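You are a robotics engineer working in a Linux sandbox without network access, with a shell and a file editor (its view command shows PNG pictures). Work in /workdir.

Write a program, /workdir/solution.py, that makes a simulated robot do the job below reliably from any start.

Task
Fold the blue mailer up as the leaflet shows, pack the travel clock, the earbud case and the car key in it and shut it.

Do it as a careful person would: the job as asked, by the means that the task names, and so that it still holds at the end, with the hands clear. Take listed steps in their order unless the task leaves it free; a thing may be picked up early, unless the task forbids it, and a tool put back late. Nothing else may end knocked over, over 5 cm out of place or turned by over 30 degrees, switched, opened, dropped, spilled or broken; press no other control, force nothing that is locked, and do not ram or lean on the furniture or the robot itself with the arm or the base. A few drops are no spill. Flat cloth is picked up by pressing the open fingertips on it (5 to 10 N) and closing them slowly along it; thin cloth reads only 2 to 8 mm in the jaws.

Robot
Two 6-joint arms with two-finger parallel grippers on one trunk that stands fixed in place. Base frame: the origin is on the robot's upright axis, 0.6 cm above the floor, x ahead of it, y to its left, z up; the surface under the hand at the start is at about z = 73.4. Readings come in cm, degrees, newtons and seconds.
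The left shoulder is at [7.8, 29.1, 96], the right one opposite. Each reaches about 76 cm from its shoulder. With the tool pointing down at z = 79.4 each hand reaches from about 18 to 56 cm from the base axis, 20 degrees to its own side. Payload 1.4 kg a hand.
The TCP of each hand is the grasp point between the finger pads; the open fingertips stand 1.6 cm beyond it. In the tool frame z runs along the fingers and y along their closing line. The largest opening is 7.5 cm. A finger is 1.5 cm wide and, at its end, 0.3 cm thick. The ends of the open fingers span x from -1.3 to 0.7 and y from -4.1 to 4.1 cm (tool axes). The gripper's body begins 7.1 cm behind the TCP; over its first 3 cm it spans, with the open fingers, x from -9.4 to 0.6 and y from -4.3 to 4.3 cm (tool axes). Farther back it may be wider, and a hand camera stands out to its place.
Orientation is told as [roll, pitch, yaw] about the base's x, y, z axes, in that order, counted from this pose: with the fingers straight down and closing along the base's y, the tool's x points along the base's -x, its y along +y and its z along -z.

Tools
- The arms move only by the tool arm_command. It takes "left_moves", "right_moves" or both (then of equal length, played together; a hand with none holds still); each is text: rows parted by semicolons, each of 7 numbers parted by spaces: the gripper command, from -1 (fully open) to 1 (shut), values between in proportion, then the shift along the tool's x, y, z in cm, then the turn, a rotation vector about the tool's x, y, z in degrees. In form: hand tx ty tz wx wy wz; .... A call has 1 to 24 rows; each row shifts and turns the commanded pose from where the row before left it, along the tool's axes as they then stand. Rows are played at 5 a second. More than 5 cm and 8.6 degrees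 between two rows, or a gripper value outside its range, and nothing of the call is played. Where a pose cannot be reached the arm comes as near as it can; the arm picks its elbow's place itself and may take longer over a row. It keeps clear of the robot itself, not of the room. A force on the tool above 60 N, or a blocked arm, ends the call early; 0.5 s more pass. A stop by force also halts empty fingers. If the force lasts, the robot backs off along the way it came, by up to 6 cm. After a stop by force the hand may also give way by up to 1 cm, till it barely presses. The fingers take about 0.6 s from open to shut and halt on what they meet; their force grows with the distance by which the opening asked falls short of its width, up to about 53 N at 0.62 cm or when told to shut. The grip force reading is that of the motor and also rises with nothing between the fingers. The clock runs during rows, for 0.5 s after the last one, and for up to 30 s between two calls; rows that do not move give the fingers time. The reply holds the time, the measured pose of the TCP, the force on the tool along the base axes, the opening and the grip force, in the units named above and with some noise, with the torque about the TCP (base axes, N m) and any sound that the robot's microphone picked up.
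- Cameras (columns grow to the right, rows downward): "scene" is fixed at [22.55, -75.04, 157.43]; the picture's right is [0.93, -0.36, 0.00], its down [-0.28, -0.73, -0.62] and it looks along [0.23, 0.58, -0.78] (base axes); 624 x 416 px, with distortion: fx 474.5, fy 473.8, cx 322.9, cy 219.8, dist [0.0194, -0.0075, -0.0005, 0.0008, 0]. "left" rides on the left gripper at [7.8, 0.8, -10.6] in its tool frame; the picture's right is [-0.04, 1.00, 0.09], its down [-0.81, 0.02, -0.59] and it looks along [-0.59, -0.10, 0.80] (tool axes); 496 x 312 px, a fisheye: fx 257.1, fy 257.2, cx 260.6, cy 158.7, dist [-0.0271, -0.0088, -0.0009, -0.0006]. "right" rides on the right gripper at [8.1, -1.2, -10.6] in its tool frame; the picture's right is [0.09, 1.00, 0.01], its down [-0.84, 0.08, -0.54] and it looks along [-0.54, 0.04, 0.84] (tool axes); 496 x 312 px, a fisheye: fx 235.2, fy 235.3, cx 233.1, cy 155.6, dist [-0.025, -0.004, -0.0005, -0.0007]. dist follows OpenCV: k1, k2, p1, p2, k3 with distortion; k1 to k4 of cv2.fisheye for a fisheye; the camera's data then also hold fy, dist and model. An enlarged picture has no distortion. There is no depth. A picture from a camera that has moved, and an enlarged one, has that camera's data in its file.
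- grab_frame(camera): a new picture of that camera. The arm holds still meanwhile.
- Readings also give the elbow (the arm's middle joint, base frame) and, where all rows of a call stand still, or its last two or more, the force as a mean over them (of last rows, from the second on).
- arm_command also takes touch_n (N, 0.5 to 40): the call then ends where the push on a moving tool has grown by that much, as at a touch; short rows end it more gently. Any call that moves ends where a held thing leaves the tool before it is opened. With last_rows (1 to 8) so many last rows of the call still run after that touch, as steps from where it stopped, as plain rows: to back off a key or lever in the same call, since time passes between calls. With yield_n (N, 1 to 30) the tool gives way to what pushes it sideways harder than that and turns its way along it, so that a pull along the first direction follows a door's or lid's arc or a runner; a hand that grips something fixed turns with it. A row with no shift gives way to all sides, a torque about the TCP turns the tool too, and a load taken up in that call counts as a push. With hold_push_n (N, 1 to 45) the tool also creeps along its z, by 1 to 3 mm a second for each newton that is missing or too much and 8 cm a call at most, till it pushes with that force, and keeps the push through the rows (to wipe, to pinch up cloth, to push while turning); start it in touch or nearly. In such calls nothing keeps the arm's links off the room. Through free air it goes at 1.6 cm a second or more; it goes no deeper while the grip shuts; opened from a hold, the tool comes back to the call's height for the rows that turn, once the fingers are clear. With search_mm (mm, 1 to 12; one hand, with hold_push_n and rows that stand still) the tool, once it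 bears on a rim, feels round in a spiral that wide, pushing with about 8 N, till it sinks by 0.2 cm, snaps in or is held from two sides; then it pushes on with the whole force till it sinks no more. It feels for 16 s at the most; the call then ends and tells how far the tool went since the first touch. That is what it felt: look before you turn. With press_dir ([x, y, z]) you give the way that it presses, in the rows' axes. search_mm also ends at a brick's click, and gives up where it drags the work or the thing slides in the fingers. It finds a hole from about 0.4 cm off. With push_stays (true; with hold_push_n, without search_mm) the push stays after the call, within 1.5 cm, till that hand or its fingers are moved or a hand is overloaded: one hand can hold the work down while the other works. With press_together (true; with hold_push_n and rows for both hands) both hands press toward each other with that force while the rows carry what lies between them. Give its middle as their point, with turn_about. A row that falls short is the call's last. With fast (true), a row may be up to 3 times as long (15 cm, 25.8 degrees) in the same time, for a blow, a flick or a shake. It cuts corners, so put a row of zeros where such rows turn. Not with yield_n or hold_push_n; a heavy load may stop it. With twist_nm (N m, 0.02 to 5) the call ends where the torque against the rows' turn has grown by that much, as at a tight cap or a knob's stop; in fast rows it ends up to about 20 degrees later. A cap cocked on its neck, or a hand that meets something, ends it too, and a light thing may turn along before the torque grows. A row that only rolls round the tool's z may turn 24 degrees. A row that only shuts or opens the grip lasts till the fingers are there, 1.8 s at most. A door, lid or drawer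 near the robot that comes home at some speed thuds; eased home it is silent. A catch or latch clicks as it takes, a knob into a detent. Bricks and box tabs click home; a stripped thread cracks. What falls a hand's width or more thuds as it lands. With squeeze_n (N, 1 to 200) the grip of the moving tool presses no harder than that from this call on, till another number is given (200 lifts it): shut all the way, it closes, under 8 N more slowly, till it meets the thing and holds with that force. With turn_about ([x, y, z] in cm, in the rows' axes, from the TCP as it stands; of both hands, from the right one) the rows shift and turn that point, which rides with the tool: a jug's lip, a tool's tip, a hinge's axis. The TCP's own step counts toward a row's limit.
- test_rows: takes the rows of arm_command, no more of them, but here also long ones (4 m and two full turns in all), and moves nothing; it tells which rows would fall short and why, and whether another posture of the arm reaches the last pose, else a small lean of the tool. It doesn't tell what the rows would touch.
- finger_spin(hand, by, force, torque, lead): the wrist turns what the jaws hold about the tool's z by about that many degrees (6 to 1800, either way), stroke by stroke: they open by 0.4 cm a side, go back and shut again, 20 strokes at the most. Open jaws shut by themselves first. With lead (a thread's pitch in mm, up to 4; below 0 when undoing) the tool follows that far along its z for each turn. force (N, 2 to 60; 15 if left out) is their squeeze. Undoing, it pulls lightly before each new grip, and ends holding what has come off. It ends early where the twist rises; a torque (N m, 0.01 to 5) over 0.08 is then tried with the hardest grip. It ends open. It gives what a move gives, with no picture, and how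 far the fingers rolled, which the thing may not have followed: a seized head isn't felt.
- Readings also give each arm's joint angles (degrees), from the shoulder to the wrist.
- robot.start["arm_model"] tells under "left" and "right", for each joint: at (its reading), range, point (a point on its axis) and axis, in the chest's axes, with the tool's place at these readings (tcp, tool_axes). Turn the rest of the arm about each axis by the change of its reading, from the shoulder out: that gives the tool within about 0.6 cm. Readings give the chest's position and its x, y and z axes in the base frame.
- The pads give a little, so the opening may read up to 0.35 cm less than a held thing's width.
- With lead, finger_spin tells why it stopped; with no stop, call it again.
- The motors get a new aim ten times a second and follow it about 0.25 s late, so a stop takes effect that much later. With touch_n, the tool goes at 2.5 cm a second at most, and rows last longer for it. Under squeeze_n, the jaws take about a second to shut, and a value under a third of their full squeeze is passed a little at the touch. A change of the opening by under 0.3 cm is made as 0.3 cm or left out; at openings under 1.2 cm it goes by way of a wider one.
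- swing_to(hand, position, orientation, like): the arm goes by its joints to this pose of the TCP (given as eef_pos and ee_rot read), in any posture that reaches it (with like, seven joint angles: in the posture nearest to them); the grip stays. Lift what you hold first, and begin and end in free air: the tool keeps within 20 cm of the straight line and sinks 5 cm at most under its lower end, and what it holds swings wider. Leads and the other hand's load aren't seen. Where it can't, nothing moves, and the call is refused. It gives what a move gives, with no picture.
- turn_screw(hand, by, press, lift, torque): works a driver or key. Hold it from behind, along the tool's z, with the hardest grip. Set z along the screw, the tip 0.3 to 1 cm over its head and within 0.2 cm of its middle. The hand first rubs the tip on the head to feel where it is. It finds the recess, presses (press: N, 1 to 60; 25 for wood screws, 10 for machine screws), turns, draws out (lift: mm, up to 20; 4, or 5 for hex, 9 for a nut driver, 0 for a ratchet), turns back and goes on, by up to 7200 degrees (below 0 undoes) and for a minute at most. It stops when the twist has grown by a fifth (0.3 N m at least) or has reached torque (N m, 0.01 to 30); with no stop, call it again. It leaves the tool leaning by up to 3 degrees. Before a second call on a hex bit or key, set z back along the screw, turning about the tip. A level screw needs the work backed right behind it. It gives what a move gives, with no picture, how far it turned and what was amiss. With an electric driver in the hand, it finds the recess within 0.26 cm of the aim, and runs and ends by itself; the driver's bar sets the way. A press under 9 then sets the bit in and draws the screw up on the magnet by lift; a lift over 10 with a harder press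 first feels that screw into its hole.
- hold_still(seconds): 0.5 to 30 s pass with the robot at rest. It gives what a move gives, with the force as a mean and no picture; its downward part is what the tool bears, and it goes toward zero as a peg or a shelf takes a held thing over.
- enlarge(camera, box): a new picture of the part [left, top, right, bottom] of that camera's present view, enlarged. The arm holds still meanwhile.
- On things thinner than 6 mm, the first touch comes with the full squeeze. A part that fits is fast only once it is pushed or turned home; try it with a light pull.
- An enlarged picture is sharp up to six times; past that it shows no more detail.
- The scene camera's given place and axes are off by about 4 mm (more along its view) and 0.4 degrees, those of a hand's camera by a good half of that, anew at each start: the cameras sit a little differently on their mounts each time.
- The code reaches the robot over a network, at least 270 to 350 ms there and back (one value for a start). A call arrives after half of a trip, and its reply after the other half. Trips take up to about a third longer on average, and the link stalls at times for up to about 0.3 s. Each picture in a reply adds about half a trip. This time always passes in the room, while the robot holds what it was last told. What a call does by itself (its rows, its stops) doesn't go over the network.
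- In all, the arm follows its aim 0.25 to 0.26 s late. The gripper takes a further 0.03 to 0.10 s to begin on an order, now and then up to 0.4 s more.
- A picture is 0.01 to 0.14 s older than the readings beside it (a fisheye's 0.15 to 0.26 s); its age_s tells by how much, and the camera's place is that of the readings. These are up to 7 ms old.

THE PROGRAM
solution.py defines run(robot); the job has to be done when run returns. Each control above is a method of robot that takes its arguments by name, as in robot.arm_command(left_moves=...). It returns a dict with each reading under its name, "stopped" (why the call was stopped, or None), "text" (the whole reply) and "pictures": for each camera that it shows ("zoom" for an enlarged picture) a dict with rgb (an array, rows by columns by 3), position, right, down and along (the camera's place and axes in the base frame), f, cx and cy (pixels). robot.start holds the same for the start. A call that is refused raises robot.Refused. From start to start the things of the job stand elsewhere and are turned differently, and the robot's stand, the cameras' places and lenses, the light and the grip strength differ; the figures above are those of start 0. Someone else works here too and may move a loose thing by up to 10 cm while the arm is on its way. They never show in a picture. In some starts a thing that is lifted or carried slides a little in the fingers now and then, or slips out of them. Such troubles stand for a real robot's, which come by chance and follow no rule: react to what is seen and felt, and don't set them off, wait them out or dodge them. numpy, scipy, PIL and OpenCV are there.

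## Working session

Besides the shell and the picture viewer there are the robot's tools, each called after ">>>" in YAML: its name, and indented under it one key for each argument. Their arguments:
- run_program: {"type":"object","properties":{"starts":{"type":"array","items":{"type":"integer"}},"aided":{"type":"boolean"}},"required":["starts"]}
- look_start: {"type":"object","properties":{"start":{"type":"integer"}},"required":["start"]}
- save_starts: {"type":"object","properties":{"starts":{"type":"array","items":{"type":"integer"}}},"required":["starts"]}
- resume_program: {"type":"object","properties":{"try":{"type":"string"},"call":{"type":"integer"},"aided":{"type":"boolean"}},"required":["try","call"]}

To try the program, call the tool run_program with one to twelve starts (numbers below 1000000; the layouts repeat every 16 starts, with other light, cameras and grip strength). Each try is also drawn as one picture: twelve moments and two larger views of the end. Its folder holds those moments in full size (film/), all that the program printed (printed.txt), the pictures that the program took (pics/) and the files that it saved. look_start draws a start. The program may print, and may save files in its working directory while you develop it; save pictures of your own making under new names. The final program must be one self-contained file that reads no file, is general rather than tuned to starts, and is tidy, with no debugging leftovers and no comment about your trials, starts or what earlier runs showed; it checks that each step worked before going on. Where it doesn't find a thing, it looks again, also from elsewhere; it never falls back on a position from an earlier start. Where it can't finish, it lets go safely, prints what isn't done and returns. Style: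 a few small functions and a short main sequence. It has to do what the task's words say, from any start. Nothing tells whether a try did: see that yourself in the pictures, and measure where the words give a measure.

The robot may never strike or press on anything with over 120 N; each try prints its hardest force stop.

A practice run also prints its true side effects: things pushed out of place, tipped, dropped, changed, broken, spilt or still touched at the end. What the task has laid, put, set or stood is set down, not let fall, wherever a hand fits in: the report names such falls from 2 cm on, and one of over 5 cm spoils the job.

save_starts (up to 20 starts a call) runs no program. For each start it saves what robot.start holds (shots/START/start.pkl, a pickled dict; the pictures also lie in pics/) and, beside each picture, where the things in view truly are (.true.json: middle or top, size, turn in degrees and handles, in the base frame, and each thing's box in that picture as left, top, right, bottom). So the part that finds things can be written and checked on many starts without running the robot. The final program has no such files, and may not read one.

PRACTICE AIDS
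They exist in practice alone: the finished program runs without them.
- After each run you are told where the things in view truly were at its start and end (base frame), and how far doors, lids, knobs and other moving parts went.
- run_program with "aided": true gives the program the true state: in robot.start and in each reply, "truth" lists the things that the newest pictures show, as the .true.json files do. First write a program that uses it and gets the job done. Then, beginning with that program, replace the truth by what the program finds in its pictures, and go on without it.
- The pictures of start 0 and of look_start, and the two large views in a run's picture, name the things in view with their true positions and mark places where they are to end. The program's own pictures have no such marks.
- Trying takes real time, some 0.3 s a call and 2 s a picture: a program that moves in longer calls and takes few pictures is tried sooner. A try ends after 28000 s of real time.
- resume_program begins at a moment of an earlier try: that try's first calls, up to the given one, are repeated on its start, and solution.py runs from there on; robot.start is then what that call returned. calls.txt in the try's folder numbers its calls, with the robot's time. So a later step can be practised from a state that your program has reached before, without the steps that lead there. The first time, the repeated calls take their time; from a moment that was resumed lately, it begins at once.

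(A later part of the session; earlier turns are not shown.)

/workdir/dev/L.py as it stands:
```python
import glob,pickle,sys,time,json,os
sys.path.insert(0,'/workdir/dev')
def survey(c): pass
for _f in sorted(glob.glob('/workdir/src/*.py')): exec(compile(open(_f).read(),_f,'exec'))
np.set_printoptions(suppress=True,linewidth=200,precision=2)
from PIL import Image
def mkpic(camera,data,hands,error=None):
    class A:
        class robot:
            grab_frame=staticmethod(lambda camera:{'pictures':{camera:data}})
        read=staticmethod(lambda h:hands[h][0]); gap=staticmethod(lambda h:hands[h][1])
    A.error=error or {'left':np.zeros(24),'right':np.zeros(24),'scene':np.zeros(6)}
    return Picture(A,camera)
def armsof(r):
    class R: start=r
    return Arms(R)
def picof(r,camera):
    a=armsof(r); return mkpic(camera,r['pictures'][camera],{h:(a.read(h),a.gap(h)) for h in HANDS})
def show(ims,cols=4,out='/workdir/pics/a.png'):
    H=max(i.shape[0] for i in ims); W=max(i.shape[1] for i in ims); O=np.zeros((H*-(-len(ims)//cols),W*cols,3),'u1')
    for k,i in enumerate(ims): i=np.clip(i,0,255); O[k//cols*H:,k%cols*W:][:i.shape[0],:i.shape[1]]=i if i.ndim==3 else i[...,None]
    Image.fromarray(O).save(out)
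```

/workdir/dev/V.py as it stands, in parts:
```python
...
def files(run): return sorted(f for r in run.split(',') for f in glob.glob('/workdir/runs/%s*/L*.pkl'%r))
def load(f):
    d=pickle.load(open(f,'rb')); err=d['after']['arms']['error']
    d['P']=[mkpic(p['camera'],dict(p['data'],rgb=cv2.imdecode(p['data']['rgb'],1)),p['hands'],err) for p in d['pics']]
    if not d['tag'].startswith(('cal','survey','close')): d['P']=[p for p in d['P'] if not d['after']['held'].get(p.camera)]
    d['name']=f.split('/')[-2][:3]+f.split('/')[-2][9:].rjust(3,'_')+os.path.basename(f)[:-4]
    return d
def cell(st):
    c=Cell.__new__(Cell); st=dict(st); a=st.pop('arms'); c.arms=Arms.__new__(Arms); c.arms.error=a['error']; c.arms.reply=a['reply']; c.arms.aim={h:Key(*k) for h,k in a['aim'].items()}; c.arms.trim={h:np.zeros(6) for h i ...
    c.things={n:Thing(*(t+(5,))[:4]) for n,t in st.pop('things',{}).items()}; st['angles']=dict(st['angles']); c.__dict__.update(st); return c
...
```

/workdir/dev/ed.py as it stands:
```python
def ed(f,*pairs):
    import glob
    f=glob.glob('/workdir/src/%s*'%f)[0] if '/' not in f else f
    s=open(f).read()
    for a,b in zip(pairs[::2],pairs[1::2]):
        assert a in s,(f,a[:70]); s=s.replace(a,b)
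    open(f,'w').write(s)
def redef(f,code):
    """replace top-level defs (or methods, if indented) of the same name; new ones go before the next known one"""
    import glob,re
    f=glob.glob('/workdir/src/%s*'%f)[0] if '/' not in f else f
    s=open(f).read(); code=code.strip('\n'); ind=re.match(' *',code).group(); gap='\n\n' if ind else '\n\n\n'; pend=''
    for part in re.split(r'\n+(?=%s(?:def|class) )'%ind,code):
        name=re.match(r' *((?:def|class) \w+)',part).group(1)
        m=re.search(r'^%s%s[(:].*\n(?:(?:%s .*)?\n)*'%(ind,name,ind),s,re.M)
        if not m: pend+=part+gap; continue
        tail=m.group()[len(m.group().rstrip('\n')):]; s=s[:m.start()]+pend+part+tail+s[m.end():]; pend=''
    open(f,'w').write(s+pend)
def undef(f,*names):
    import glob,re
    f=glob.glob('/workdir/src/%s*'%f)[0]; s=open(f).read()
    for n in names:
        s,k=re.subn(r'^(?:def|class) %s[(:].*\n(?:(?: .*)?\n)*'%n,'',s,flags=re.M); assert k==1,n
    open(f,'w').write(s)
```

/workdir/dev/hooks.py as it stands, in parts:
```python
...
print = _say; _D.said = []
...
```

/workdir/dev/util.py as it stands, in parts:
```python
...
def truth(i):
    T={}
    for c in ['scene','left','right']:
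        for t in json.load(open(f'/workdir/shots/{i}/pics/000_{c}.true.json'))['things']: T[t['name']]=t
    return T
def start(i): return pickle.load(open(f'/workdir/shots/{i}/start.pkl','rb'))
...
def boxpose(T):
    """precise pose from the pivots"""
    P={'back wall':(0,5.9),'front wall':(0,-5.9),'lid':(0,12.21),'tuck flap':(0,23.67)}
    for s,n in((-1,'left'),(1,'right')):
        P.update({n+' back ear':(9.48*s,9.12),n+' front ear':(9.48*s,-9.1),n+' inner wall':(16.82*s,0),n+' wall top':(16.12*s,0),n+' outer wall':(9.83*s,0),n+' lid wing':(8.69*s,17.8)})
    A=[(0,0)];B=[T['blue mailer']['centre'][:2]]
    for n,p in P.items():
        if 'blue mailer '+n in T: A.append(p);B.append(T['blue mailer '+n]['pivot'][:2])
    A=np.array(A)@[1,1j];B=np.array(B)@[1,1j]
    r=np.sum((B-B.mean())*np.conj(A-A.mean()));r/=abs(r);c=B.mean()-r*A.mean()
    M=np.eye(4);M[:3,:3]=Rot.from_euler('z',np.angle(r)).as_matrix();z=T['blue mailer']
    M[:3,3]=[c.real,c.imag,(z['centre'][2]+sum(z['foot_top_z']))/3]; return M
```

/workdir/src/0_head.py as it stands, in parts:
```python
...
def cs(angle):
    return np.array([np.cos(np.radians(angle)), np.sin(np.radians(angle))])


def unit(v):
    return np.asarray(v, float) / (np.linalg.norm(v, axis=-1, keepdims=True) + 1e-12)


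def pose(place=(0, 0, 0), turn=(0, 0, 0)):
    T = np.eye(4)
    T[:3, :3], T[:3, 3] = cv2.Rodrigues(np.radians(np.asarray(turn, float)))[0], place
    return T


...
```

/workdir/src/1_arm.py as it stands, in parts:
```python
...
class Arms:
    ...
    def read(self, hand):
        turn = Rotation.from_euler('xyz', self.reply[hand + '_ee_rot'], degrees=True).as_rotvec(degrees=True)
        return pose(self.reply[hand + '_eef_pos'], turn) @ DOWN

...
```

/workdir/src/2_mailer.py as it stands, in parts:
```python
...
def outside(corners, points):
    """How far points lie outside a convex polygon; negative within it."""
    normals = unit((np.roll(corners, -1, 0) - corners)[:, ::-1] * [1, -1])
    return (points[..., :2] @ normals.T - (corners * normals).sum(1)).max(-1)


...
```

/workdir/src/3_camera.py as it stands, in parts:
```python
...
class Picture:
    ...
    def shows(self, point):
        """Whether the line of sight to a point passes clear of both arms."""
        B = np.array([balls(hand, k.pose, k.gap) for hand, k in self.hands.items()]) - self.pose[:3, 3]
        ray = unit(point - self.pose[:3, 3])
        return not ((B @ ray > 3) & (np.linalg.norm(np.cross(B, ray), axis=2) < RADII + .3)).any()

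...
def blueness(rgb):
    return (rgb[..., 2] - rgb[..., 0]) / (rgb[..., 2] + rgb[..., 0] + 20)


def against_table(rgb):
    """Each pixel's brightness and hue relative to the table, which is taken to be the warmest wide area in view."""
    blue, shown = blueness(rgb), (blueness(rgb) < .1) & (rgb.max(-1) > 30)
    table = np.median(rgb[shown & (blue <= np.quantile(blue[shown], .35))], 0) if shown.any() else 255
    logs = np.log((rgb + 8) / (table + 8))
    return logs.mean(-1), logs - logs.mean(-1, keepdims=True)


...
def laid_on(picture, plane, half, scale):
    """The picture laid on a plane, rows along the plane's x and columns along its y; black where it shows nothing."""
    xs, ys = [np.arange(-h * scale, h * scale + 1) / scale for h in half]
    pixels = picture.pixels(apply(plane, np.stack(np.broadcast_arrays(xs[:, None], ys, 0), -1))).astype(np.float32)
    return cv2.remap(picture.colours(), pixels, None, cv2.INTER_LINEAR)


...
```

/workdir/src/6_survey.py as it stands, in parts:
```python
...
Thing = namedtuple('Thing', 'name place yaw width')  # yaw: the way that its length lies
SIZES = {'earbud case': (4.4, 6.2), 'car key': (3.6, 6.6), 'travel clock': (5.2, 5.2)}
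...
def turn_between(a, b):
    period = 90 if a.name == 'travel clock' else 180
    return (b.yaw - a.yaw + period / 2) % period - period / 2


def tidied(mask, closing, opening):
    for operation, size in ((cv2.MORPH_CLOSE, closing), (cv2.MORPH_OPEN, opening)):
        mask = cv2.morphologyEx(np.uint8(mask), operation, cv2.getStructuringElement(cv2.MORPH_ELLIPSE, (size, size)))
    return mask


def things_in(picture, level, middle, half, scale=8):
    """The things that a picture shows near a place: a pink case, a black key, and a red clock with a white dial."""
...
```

View /workdir/pics/a.png

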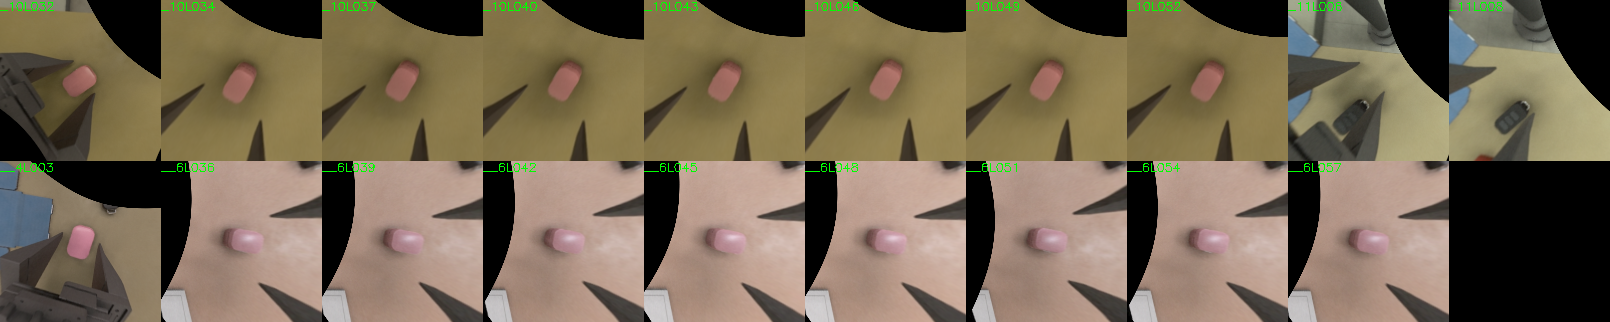

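```bash
cd /workdir/dev; ls -d ../runs/*/L*survey.pkl | wc -l;  ls -d ../runs/*/L001_survey.pkl | cut -d/ -f3 | tr '\n' ' '; cat > mk.py <<'E'
"""dataset of rectified views for the thing detector"""
from V import *
out=[];seen=set()
for f in files(sys.argv[1]):
    if not any(k in f for k in('L001_survey','close')): continue
    d=load(f); c=cell(d['after']); T=d['truth']['things']; cl='close' in f
    if cl:
        n=d['tag'][6:]; k=(f.split('/')[-2],n,*d['P'][0].pose[:3,3].round(-0)//3)
        if k in seen or n not in T: continue
        seen.add(k)
    for p in d['P'][:21]:
        out.append(dict(name=d['name'][:10],close=cl and n,p=p,level=c.level,T=T,mid=cell(d['before']).things[n].place if cl else (42,0),half=(16,16) if cl else (30,66),table=c.table))
pickle.dump(out,open('/tmp/ds.pkl','wb')); print(len(out))
E
OMP_NUM_THREADS=1 python3 mk.py 084,077,073; ls /workdir/shots | wc -l
```

```text
64
064_start14 064_start9 070_start0 070_start14 070_start9 074_start1 074_start10 074_start11 074_start12 074_start13 074_start2 074_start3 074_start4 074_start5 074_start6 074_start7 074_start8 075_start1 075_start10 075_start11 075_start4 075_start5 075_start6 075_start7 075_start8 077_start11 077_start12 077_start15 077_start2 077_start3 077_start4 077_start5 077_start8 084_start0 084_start1 084_start10 084_start11 084_start12 084_start13 084_start2 084_start4 084_start5 084_start6 084_start7 084_start9 616
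40
```

```bash
cd /workdir/dev; cat > db.py <<'E'
from V import *
import util as U
if len(sys.argv)>1: exec(open(sys.argv[1]).read())
D=pickle.load(open('/tmp/ds.pkl','rb')); seen=set(); ims=[]; fp=[]; E={n:[] for n in SIZES}; st={}
own={d['name'][3:6] for d in D if d['name'][:3]=='084'}
for d in D:
    if not d['close'] and d['name'][:3]!='084' and d['name'][3:6] in own: continue
    p,T,lv=d['p'],d['T'],d['level']; a=list(things_in(p,lv,d['mid'],d['half']))
    a=[t for t in a if outside(d['table'],t.place)<0]
    for n in [d['close']] if d['close'] else SIZES:
        ok=[t for t in a if t.name==n and np.linalg.norm(t.place-T[n][0][:2])<1.5]
        r=T[n][0]-p.pose[:3,3]; sl=np.hypot(*r[:2])/(p.pose[2,3]-lv); k=laid_on(p,pose([*T[n][0][:2],lv+1.1]),(6,6),6); w=unit(r[:2])
        vis=sl<1.4 and (k[10:-10,10:-10].max(2)>0).all() and all(p.shows([*(T[n][0][:2]+3.5*cs(q)),lv]) for q in range(0,360,45))
        if ok: e=ok[0].place-T[n][0][:2]; E[n].append([bool(d['close']),sl,e@w,np.linalg.norm(e),abs(turn_between(ok[0],ok[0]._replace(yaw=T[n][1]))),ok[0].width-min(T[n][3][:2])])
        if vis or ok:
            st.setdefault((d['name'][3:6],n[-4:]),[]).append(bool(ok))
            if not ok: ims.append(cv2.putText(np.uint8(255*(k/255)**.7),d['name'][3:6]+n[-3:]+'C'*bool(d['close']),(0,10),0,.4,(0,255,0)))
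        for t in a:
            if t.name==n and not any(t is x for x in ok): fp.append(cv2.putText(np.uint8(255*(laid_on(p,pose([*t.place,lv+1.1]),(6,6),6)/255)**.7),d['name'][3:6]+n[-3:],(0,10),0,.4,(255,0,0)))
print('missed',len(ims),'of',sum(map(len,st.values())),'false',len(fp),{k:'%d/%d'%(sum(v),len(v)) for k,v in st.items() if np.mean(v)<.75})
for n,e in E.items():
    e=np.array(e); print(n,'bias/slant %.2f'%(e[:,1]@e[:,2]/(e[:,1]@e[:,1])),*[np.quantile(e[e[:,0]==k,3:],[.5,.9,1],0).T.round(1).tolist() for k in(0,1)])
show((fp[:26]+ims)[:104],26)
E
OMP_NUM_THREADS=1 python3 db.py; sed -n '/^class Picture/,/^def blueness/p' ../src/3_camera.py
```

```text
missed 13 of 488 false 4 {('_10', 'case'): '4/6'}
earbud case bias/slant 0.12 [[0.3, 0.6, 1.5], [1.2, 5.5, 56.7], [0.7, 1.4, 2.4]] [[0.3, 0.5, 0.7], [0.8, 2.5, 6.9], [0.3, 0.5, 0.6]]
car key bias/slant -0.01 [[0.3, 0.5, 1.0], [0.9, 2.5, 5.5], [0.2, 0.8, 1.9]] [[0.3, 0.5, 0.6], [0.9, 1.9, 2.4], [0.1, 0.2, 0.6]]
travel clock bias/slant -0.12 [[0.2, 0.5, 1.4], [0.6, 2.2, 22.4], [0.5, 1.0, 1.5]] [[0.2, 0.4, 0.9], [0.5, 1.2, 2.0], [0.2, 0.4, 0.5]]
class Picture:
    """A picture with its lens, and the readings of the arms as it was taken."""

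    def __init__(self, arms, camera, box=None):
        reply = arms.robot.grab_frame(camera=camera) if box is None else arms.robot.enlarge(camera=camera, box=box)
        self.camera, self.data = camera, reply['pictures'][camera if box is None else 'zoom']
        self.hands = {h: Key(arms.read(h), arms.gap(h)) for h in HANDS}
        self.given = given_pose(self.data)
        self.pose = self.placed(arms.error[camera])

    def placed(self, error):
        """The camera's true pose, given the errors of its arm and of its mount."""
        T = self.given @ pose(error[-6:-3], error[-3:])
        if self.camera == 'scene':
            return T
        read = self.hands[self.camera].pose
        return true_pose(self.camera, read, error) @ inv(read) @ T

    def pixels(self, points, camera_pose=None):
        d = self.data
        x, y, z = np.moveaxis(apply(inv(self.pose if camera_pose is None else camera_pose), points), -1, 0)
        if d.get('model') == 'fisheye':
            off = np.hypot(x, y) + 1e-9
            angle = np.minimum(np.arctan2(off, z), 1.5)
            gain = angle * np.polyval([*d['dist'][::-1], 1], angle ** 2) / off
        else:
            z = np.maximum(z, .1)
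            square, (k1, k2) = np.minimum((x * x + y * y) / z ** 2, 1), d.get('dist', (0, 0))[:2]
            gain = (1 + k1 * square + k2 * square ** 2) / z
        return np.stack([d['cx'] + d['f'] * gain * x, d['cy'] + d.get('fy', d['f']) * gain * y], -1)

    def shows(self, point):
        """Whether the line of sight to a point passes clear of both arms."""
        B = np.array([balls(hand, k.pose, k.gap) for hand, k in self.hands.items()]) - self.pose[:3, 3]
        ray = unit(point - self.pose[:3, 3])
        return not ((B @ ray > 3) & (np.linalg.norm(np.cross(B, ray), axis=2) < RADII + .3)).any()

    def colours(self, blur=.7):
        return cv2.GaussianBlur(self.data['rgb'].astype(np.float32), (0, 0), blur)


def blueness(rgb):
```

View /workdir/pics/a.png

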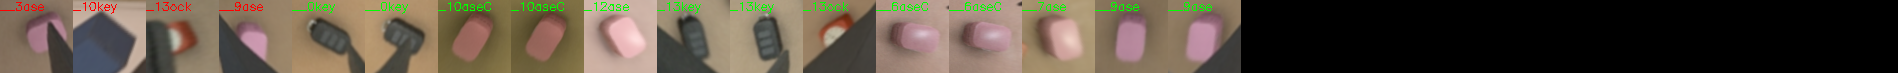

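```bash
cd /workdir/dev; cat > t1.py <<'E'
def things_in(picture, level, middle, half, scale=8):
    """The things that a picture shows near a place: a red clock with a white dial, a black key and a pink case."""
    rgb, eye, found = laid_on(picture, pose([*middle, level + 1.1]), half, scale), picture.pose[:3, 3] - [0, 0, level], []
    (light, hue), redness = against_table(rgb), (rgb[..., 0] + 8) / (rgb[..., 1] + 8)
    redder, cooler = hue[..., 0] - hue[..., 1], hue[..., 2] - hue[..., 0]
    red, grey = redder - light / 3 > .33, (cooler > .12) & (redness < 1.22) & (blueness(rgb) < .13)
    masks = [('travel clock', tidied(red | grey & (light > 0), 7, 7))]
    masks += [('car key', tidied(grey & (light < -dark), 7, 15)) for dark in (.22, .45, .1)]
    masks += [('earbud case', tidied((hue[..., 1] < -pink) & (light > -dark) & (redness > 1.13), 3, 13))
              for dark, pink in product((.3, .6), (.06, .04, .09, .028))]
    unseen = cv2.dilate(np.uint8(rgb.max(2) == 0), np.ones((9, 9))) > 0
    for name, mask in masks:
        for outline in cv2.findContours(mask, cv2.RETR_EXTERNAL, cv2.CHAIN_APPROX_NONE)[0]:
            centre, sides, yaw = cv2.minAreaRect(np.float32(outline[:, 0, ::-1] / scale + middle - half))
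            off, slant = np.sort(sides) - SIZES[name], (centre - eye[:2]) / eye[2]
            fits = off.min() > -1.1 and off.max() < 1.2 + np.linalg.norm(slant) < 2.7 and cv2.contourArea(outline) > .75 * np.prod(sides) * scale ** 2
            if fits and picture.shows([*centre, level]) and all(np.linalg.norm(t.place - centre) > 2.5 for t in found):
                within = cv2.drawContours(0 * mask, [outline], 0, 1, -1) > 0
                dial = (redness[within] < 1.22).mean() > .25 and red[within].mean() > .1
                if not unseen[within].any() and dial == (name == 'travel clock'):
                    rise = .55 * (name == 'earbud case')  # only its top is light enough to count
                    found.append(Thing(name, centre - rise * slant, yaw + 90 * (sides[1] > sides[0]), min(sides)))
    return found
E
time OMP_NUM_THREADS=1 python3 db.py t1.py
```

```text
missed 21 of 488 false 11 {('_11', ' key'): '8/17', ('_10', 'lock'): '7/11'}
earbud case bias/slant -0.09 [[0.3, 0.4, 1.2], [1.1, 4.6, 59.8], [0.6, 1.5, 2.3]] [[0.3, 0.5, 0.6], [0.7, 1.9, 3.5], [0.3, 0.4, 0.5]]
car key bias/slant -0.00 [[0.3, 0.5, 1.0], [1.0, 2.6, 5.5], [0.2, 0.6, 1.9]] [[0.3, 0.5, 0.6], [0.8, 1.9, 2.4], [0.1, 0.2, 0.6]]
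travel clock bias/slant -0.11 [[0.2, 0.5, 0.6], [0.6, 2.1, 8.0], [0.4, 1.0, 1.5]] [[0.2, 0.4, 0.9], [0.5, 1.2, 2.0], [0.2, 0.4, 0.5]]
real	0m59.501s
user	0m55.428s
sys	0m5.746s
```

View /workdir/pics/a.png

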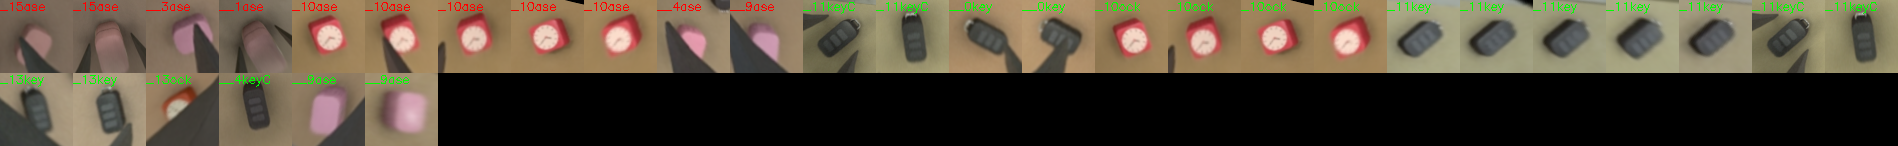

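```bash
cd /workdir/dev; python3 - <<'E'
from ed import *
ed('./t1.py',"dial = (redness[within] < 1.22).mean() > .25 and red[within].mean() > .1","dial = np.quantile(redness[within], .85) / np.quantile(redness[within], .3)\n                Q.append((name,dial,centre)); dial = dial > 1.4",", .09, .028)",", .09)")
open('t1.py','a').write('''
Q=[]
import atexit
atexit.register(lambda:[print(n,np.quantile([q[1] for q in Q if q[0]==n],[0,.01,.03,.1,.5,.9,.97,.99,1]).round(2)) for n in SIZES])
''')
E
OMP_NUM_THREADS=1 python3 db.py t1.py
```

```text
missed 9 of 490 false 7 {}
earbud case bias/slant -0.09 [[0.2, 0.4, 1.2], [1.1, 4.6, 59.8], [0.7, 1.5, 2.3]] [[0.3, 0.5, 0.6], [0.7, 1.9, 3.5], [0.3, 0.4, 0.5]]
car key bias/slant -0.01 [[0.3, 0.5, 1.0], [0.9, 2.5, 5.5], [0.2, 0.8, 1.9]] [[0.3, 0.5, 0.6], [0.9, 1.9, 2.4], [0.1, 0.2, 0.6]]
travel clock bias/slant -0.11 [[0.2, 0.4, 0.6], [0.6, 2.1, 8.0], [0.5, 1.0, 1.5]] [[0.2, 0.4, 0.9], [0.5, 1.2, 2.0], [0.2, 0.4, 0.5]]
earbud case [1.01 1.01 1.01 1.02 1.04 1.08 1.45 2.38 2.52]
car key [1.03 1.03 1.03 1.05 1.08 1.14 1.16 1.17 1.18]
travel clock [1.01 1.7  1.91 1.95 2.23 2.6  2.76 2.82 3.  ]
```

View /workdir/pics/a.png

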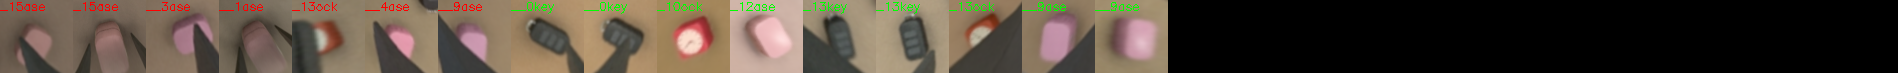

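```bash
cd /workdir/dev; python3 - <<'E'
from ed import *
redef('6_','''
def things_in(picture, level, middle, half, scale=8):
    """The things that a picture shows near a place: a red clock with a white dial, a black key and a pink case."""
    rgb, eye, found = laid_on(picture, pose([*middle, level + 1.1]), half, scale), picture.pose[:3, 3] - [0, 0, level], []
    (light, hue), redness = against_table(rgb), (rgb[..., 0] + 8) / (rgb[..., 1] + 8)
    redder, cooler = hue[..., 0] - hue[..., 1] - light / 3, hue[..., 2] - hue[..., 0]
    grey = (cooler > .12) & (redness < 1.22) & (blueness(rgb) < .13)
    masks = [('travel clock', tidied(mask, 7, 7)) for mask in ((redder > .33) | grey & (light > 0), (redder > .25) | (light > .3))]
    masks += [('car key', tidied(mask, 7, 15)) for mask in (grey & (light < -.22), grey & (light < -.1), (redder < .3) & (light < -.5))]
    masks += [('earbud case', tidied((hue[..., 1] < -pink) & (light > least) & (redness > 1.1), 3, 13))
              for least, pink in (*product((-.3, -.6), (.06, .04, .09)), (.12, .015))]
    unseen = cv2.dilate(np.uint8(rgb.max(2) == 0), np.ones((9, 9))) > 0
    for name, mask in masks:
        for outline in cv2.findContours(mask, cv2.RETR_EXTERNAL, cv2.CHAIN_APPROX_NONE)[0]:
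            centre, sides, yaw = cv2.minAreaRect(np.float32(outline[:, 0, ::-1] / scale + middle - half))
            off, slant = np.sort(sides) - SIZES[name], (centre - eye[:2]) / eye[2]
            fits = off.min() > -1.1 and off.max() < 1.2 + np.linalg.norm(slant) < 2.7 and cv2.contourArea(outline) > .75 * np.prod(sides) * scale ** 2
            if fits and picture.shows([*centre, level]) and all(np.linalg.norm(t.place - centre) > 2.5 for t in found):
                within = cv2.drawContours(0 * mask, [outline], 0, 1, -1) > 0
                dial = np.quantile(redness[within], .85) > 1.45 * np.quantile(redness[within], .3)
                if not unseen[within].any() and blueness(rgb[within]).mean() < .13 and dial == (name == 'travel clock'):
                    rise = .5 * (name == 'earbud case')  # only its top is light enough to count
                    found.append(Thing(name, centre - rise * slant, yaw + 90 * (sides[1] > sides[0]), min(sides)))
    return found
''')
E
OMP_NUM_THREADS=1 python3 db.py; cat L.py | head -30; cat util.py | head -30
```

```text
missed 5 of 493 false 7 {}
earbud case bias/slant -0.02 [[0.2, 0.4, 1.2], [1.2, 4.4, 59.8], [0.6, 1.5, 2.3]] [[0.3, 0.5, 0.7], [0.8, 1.9, 3.5], [0.3, 0.4, 0.5]]
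car key bias/slant -0.01 [[0.3, 0.5, 1.0], [1.0, 2.5, 5.5], [0.2, 0.8, 1.9]] [[0.3, 0.5, 0.6], [0.9, 1.9, 2.4], [0.1, 0.2, 0.6]]
travel clock bias/slant -0.11 [[0.2, 0.4, 0.6], [0.6, 2.1, 8.0], [0.5, 1.1, 1.9]] [[0.2, 0.4, 0.9], [0.5, 1.2, 2.0], [0.2, 0.4, 0.5]]
import glob,pickle,sys,time,json,os
sys.path.insert(0,'/workdir/dev')
def survey(c): pass
for _f in sorted(glob.glob('/workdir/src/*.py')): exec(compile(open(_f).read(),_f,'exec'))
np.set_printoptions(suppress=True,linewidth=200,precision=2)
from PIL import Image
def mkpic(camera,data,hands,error=None):
    class A:
        class robot:
            grab_frame=staticmethod(lambda camera:{'pictures':{camera:data}})
        read=staticmethod(lambda h:hands[h][0]); gap=staticmethod(lambda h:hands[h][1])
    A.error=error or {'left':np.zeros(24),'right':np.zeros(24),'scene':np.zeros(6)}
    return Picture(A,camera)
def armsof(r):
    class R: start=r
    return Arms(R)
def picof(r,camera):
    a=armsof(r); return mkpic(camera,r['pictures'][camera],{h:(a.read(h),a.gap(h)) for h in HANDS})
def show(ims,cols=4,out='/workdir/pics/a.png'):
    H=max(i.shape[0] for i in ims); W=max(i.shape[1] for i in ims); O=np.zeros((H*-(-len(ims)//cols),W*cols,3),'u1')
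    for k,i in enumerate(ims): i=np.clip(i,0,255); O[k//cols*H:,k%cols*W:][:i.shape[0],:i.shape[1]]=i if i.ndim==3 else i[...,None]
    Image.fromarray(O).save(out)
import json,pickle,glob,numpy as np,cv2
from PIL import Image
from scipy.spatial.transform import Rotation as Rot
def loadpic(path):
    d=json.load(open(path[:-4]+'.json')); d={k:(np.array(v) if isinstance(v,list) else v) for k,v in d.items()}
    d['rgb']=np.array(Image.open(path).convert('RGB')); return d
def proj(p,X):
    X=np.asarray(X,float); R=np.array([p['right'],p['down'],p['along']])
    c=(X-p['position'])@R.T
    if p.get('model')=='fisheye':
        r=np.hypot(c[...,0],c[...,1]); th=np.arctan2(r,c[...,2]); k=p['dist']
        td=th*(1+k[0]*th**2+k[1]*th**4+k[2]*th**6+k[3]*th**8); s=td/np.maximum(r,1e-9); x=c[...,0]*s;y=c[...,1]*s
    else:
        x=c[...,0]/c[...,2];y=c[...,1]/c[...,2]
        if 'dist' in p:
            k1,k2,p1,p2,k3=p['dist'];r2=x*x+y*y;g=1+k1*r2+k2*r2**2+k3*r2**3
            x,y=x*g+2*p1*x*y+p2*(r2+2*x*x),y*g+p1*(r2+2*y*y)+2*p2*x*y
    return np.stack([p['f']*x+p['cx'],p.get('fy',p['f'])*y+p['cy']],-1)
def truth(i):
    T={}
    for c in ['scene','left','right']:
        for t in json.load(open(f'/workdir/shots/{i}/pics/000_{c}.true.json'))['things']: T[t['name']]=t
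    return T
def start(i): return pickle.load(open(f'/workdir/shots/{i}/start.pkl','rb'))
def rect(p,c,yaw,z,ur,vr,s):
    u,v=np.meshgrid(np.arange(ur[0],ur[1],1/s),np.arange(vr[1],vr[0],-1/s)); a=np.radians(yaw)
    X=np.stack([c[0]+u*np.cos(a)-v*np.sin(a),c[1]+u*np.sin(a)+v*np.cos(a),u*0+z],-1)
    q=proj(p,X).astype(np.float32)
    return cv2.remap(p['rgb'],q[...,0],q[...,1],cv2.INTER_CUBIC)
HALF=[(0,-11.14),(0.55,-11.28),(0.92,-11.66),(1.05,-12.19),(9.61,-12.19),(9.63,-11.98),(12.5,-11.84),(15.03,-10.44),(15.03,-6.66),(14.6,-6.24),(14.6,-6.06),(16.25,-6.06),(16.25,-5.66),(22.96,-5.32),
```

View /workdir/pics/a.png

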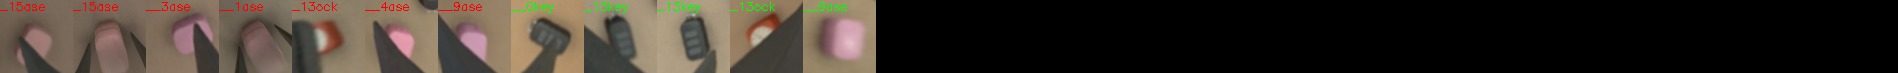

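>>> save_starts:
  starts: [100,101,102,103,104,105,106,107,108,109,110,111,112,113,114,115,116,117,118,119]

```text
shots/100: start.pkl, pics/000_scene.true.json, pics/000_right.true.json, pics/000_left.true.json
shots/101: start.pkl, pics/000_scene.true.json, pics/000_right.true.json, pics/000_left.true.json
shots/102: start.pkl, pics/000_scene.true.json, pics/000_right.true.json, pics/000_left.true.json
shots/103: start.pkl, pics/000_scene.true.json, pics/000_right.true.json, pics/000_left.true.json
shots/104: start.pkl, pics/000_scene.true.json, pics/000_right.true.json, pics/000_left.true.json
shots/105: start.pkl, pics/000_scene.true.json, pics/000_right.true.json, pics/000_left.true.json
shots/106: start.pkl, pics/000_scene.true.json, pics/000_right.true.json, pics/000_left.true.json
shots/107: start.pkl, pics/000_scene.true.json, pics/000_right.true.json, pics/000_left.true.json
shots/108: start.pkl, pics/000_scene.true.json, pics/000_right.true.json, pics/000_left.true.json
shots/109: start.pkl, pics/000_scene.true.json, pics/000_right.true.json, pics/000_left.true.json
shots/110: start.pkl, pics/000_scene.true.json, pics/000_right.true.json, pics/000_left.true.json
shots/111: start.pkl, pics/000_scene.true.json, pics/000_right.true.json, pics/000_left.true.json
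shots/112: start.pkl, pics/000_scene.true.json, pics/000_right.true.json, pics/000_left.true.json
shots/113: start.pkl, pics/000_scene.true.json, pics/000_right.true.json, pics/000_left.true.json
shots/114: start.pkl, pics/000_scene.true.json, pics/000_right.true.json, pics/000_left.true.json
shots/115: start.pkl, pics/000_scene.true.json, pics/000_right.true.json, pics/000_left.true.json
shots/116: start.pkl, pics/000_scene.true.json, pics/000_right.true.json, pics/000_left.true.json
shots/117: start.pkl, pics/000_scene.true.json, pics/000_right.true.json, pics/000_left.true.json
shots/118: start.pkl, pics/000_scene.true.json, pics/000_right.true.json, pics/000_left.true.json
shots/119: start.pkl, pics/000_scene.true.json, pics/000_right.true.json, pics/000_left.true.json
```

```bash
cd /workdir/dev; cat > sc.py <<'E'
from L import *
import util as U, inspect
exec(inspect.getsource(things_in).replace('< 2.7','< 3.2'))
ims=[];N=0;al=[]
for s in sorted(map(int,os.listdir('/workdir/shots'))):
    r=U.start(s); T=U.truth(s); p=picof(r,'scene'); lv=T['blue mailer']['centre'][2]; a=things_in(p,lv,(42,0),(30,66))
    for n in SIZES:
        if n not in T: continue
        c=np.array(T[n]['centre']); sl=np.linalg.norm(c[:2]-p.pose[:2,3])/(p.pose[2,3]-lv)
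        if sl>1.5 or not all(p.shows([*(c[:2]+5*cs(q)),lv]) for q in range(0,360,45)): continue
        N+=1; k=np.uint8(255*(laid_on(p,pose([*c[:2],lv+1.1]),(7,7),5)/255)**.7)
        if not any(t.name==n and np.linalg.norm(t.place-c[:2])<3.5 for t in a): ims.append(cv2.putText(k,'%d%s %.1f'%(s,n[-3:],sl),(0,10),0,.35,(0,255,0)))
print(len(ims),N); show(ims,20)
E
OMP_NUM_THREADS=1 python3 sc.py; grep -n "STEP shut" -A13 ../runs/084_start2/detail.txt | head -14 | cut -c1-150;  grep -n "STEP shut" -A13 ../runs/084_start4/detail.txt | head -14| cut -c1-150
```

```text
2 100
247:STEP shut lid~
248-#711 let_go right tip [-9.  -6.6  8.9] lag [ 0.   0.1 -0.2 -0.  -0.1 -0.3] F [1.2, 1.0, -1.3] gap 2.72 
249-LOOK   #720 (41.0 -0.1 -91) flap=50
250-#722 shut l tip [1.5 7.  2.6] lag [-0.   0.  -0.2 -0.2  0.2  0.3] F [2.8, -0.5, -1.4] gap 0.0 
251-#724 shut r tip [-0.3 -3.1 12.2] lag [ 0.4 -0.3  0.3 -0.9 -0.9  0.1] F [-1.1, 1.8, 0.6] gap 7.28 
252-#725 shut r tip [ 0.3 -2.8  9.9] lag [-1.5 -0.1 -0.8 -0.2  4.4 -0.7] F [-2.9, -1.0, 2.7] gap 3.92 
253-#726 shut l tip [1.4 7.7 2.6] lag [ 1.4 -0.1 -0.2 -1.  -3.9 -1.2] F [5.3, -1.7, 0.3] gap 0.0 
254-#727 shut r tip [ 0.3 -2.6 10. ] lag [-2.2  0.2 -1.4  0.7  6.3 -0.5] F [-6.3, -0.6, 2.6] gap 4.26 
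255-#728 shut r tip [-0.  -2.2  8. ] lag [-0.9 -0.  -0.7  0.7  2.5 -0.6] F [-18.4, 6.0, 14.5] gap 4.22 
256-#729 shut r tip [-0.3 -5.   7.8] lag [ 0.5 -0.3  0.3 -0.7 -1.4  0.3] F [-2.4, 1.9, 2.0] gap 6.96 
257-#730 shut r tip [-0.4 -5.3  6.8] lag [ 0.7 -0.7  1.  -1.3 -1.7  0. ] F [-3.1, 2.4, 15.8] gap 6.94 
258-#731 shut r tip [-0.  -5.5 12.2] lag [ 0.1  0.  -0.1  0.1 -0.2  0.2] F [0.1, 0.9, -1.3] gap 6.96 
259-#732 shut l tip [-6.6  9.7  4.9] lag [ 0.1 -0.  -0.2 -0.4  0.1 -0.2] F [1.8, -0.2, -0.1] gap 0.0 
260-LOOK   #741 (41.1 -0.1 -91) B=91 F=91 lid=51
251:STEP shut lid~
252-#731 let_go right tip [-8.9 -6.   8.9] lag [ 0.1  0.1 -0.1 -0.1 -0.1 -0.4] F [-0.4, -0.5, -1.0] gap 2.74 
253-LOOK   #740 (41.2 -1.0 -92) flap=52 w-=93
254-#742 shut l tip [1.3 7.  2.8] lag [-0.  -0.2 -0.  -0.1  0.2  0.3] F [2.7, 0.0, -0.9] gap 0.0 
255-#744 shut r tip [-0.2 -3.5 12.1] lag [ 0.  -0.2  0.2 -0.9 -0.4 -0. ] F [-1.3, 0.2, 1.5] gap 7.22 
256-#745 shut r tip [ 0.6 -2.7  9.8] lag [-1.4  0.2 -0.9  0.2  4.3 -0.4] F [-2.9, -0.9, 2.2] gap 4.14 
257-#746 shut l tip [1.3 7.9 2.7] lag [ 1.6 -0.3 -0.1 -0.7 -4.1 -1.4] F [6.1, 0.5, -0.5] gap 0.0 
258-#747 shut r tip [ 0.4 -2.4 10.1] lag [-1.9  0.6 -1.5  1.4  5.9 -0.5] F [-5.8, 0.2, 2.6] gap 4.18 
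259-#748 shut r tip [ 0.2 -2.6  7.4] lag [-1.1  0.4 -1.3  1.8  3.6 -0.9] F [-13.0, 4.3, 8.7] gap 4.14 
260-#749 shut r tip [-0.2 -5.2  7.7] lag [ 0.4 -0.1  0.2 -0.3 -1.4  0.4] F [-1.6, 1.6, 2.1] gap 6.99 
261-#750 shut r tip [-0.1 -5.3  6.6] lag [ 0.7 -0.4  0.8 -1.5 -2.1  0.2] F [-2.0, 2.7, 13.2] gap 6.96 
262-#751 shut r tip [ 0.1 -5.6 11.9] lag [ 0.1  0.1 -0.3  0.5 -0.2  0.2] F [-1.3, 0.4, -1.4] gap 6.96 
263-#752 shut l tip [-6.6  9.8  4.9] lag [ 0.2 -0.2 -0.3 -0.3  0.1 -0.4] F [0.2, 0.4, -0.8] gap 0.0 
264-LOOK   #761 (41.2 -0.8 -91) flap=46 lid=52
```

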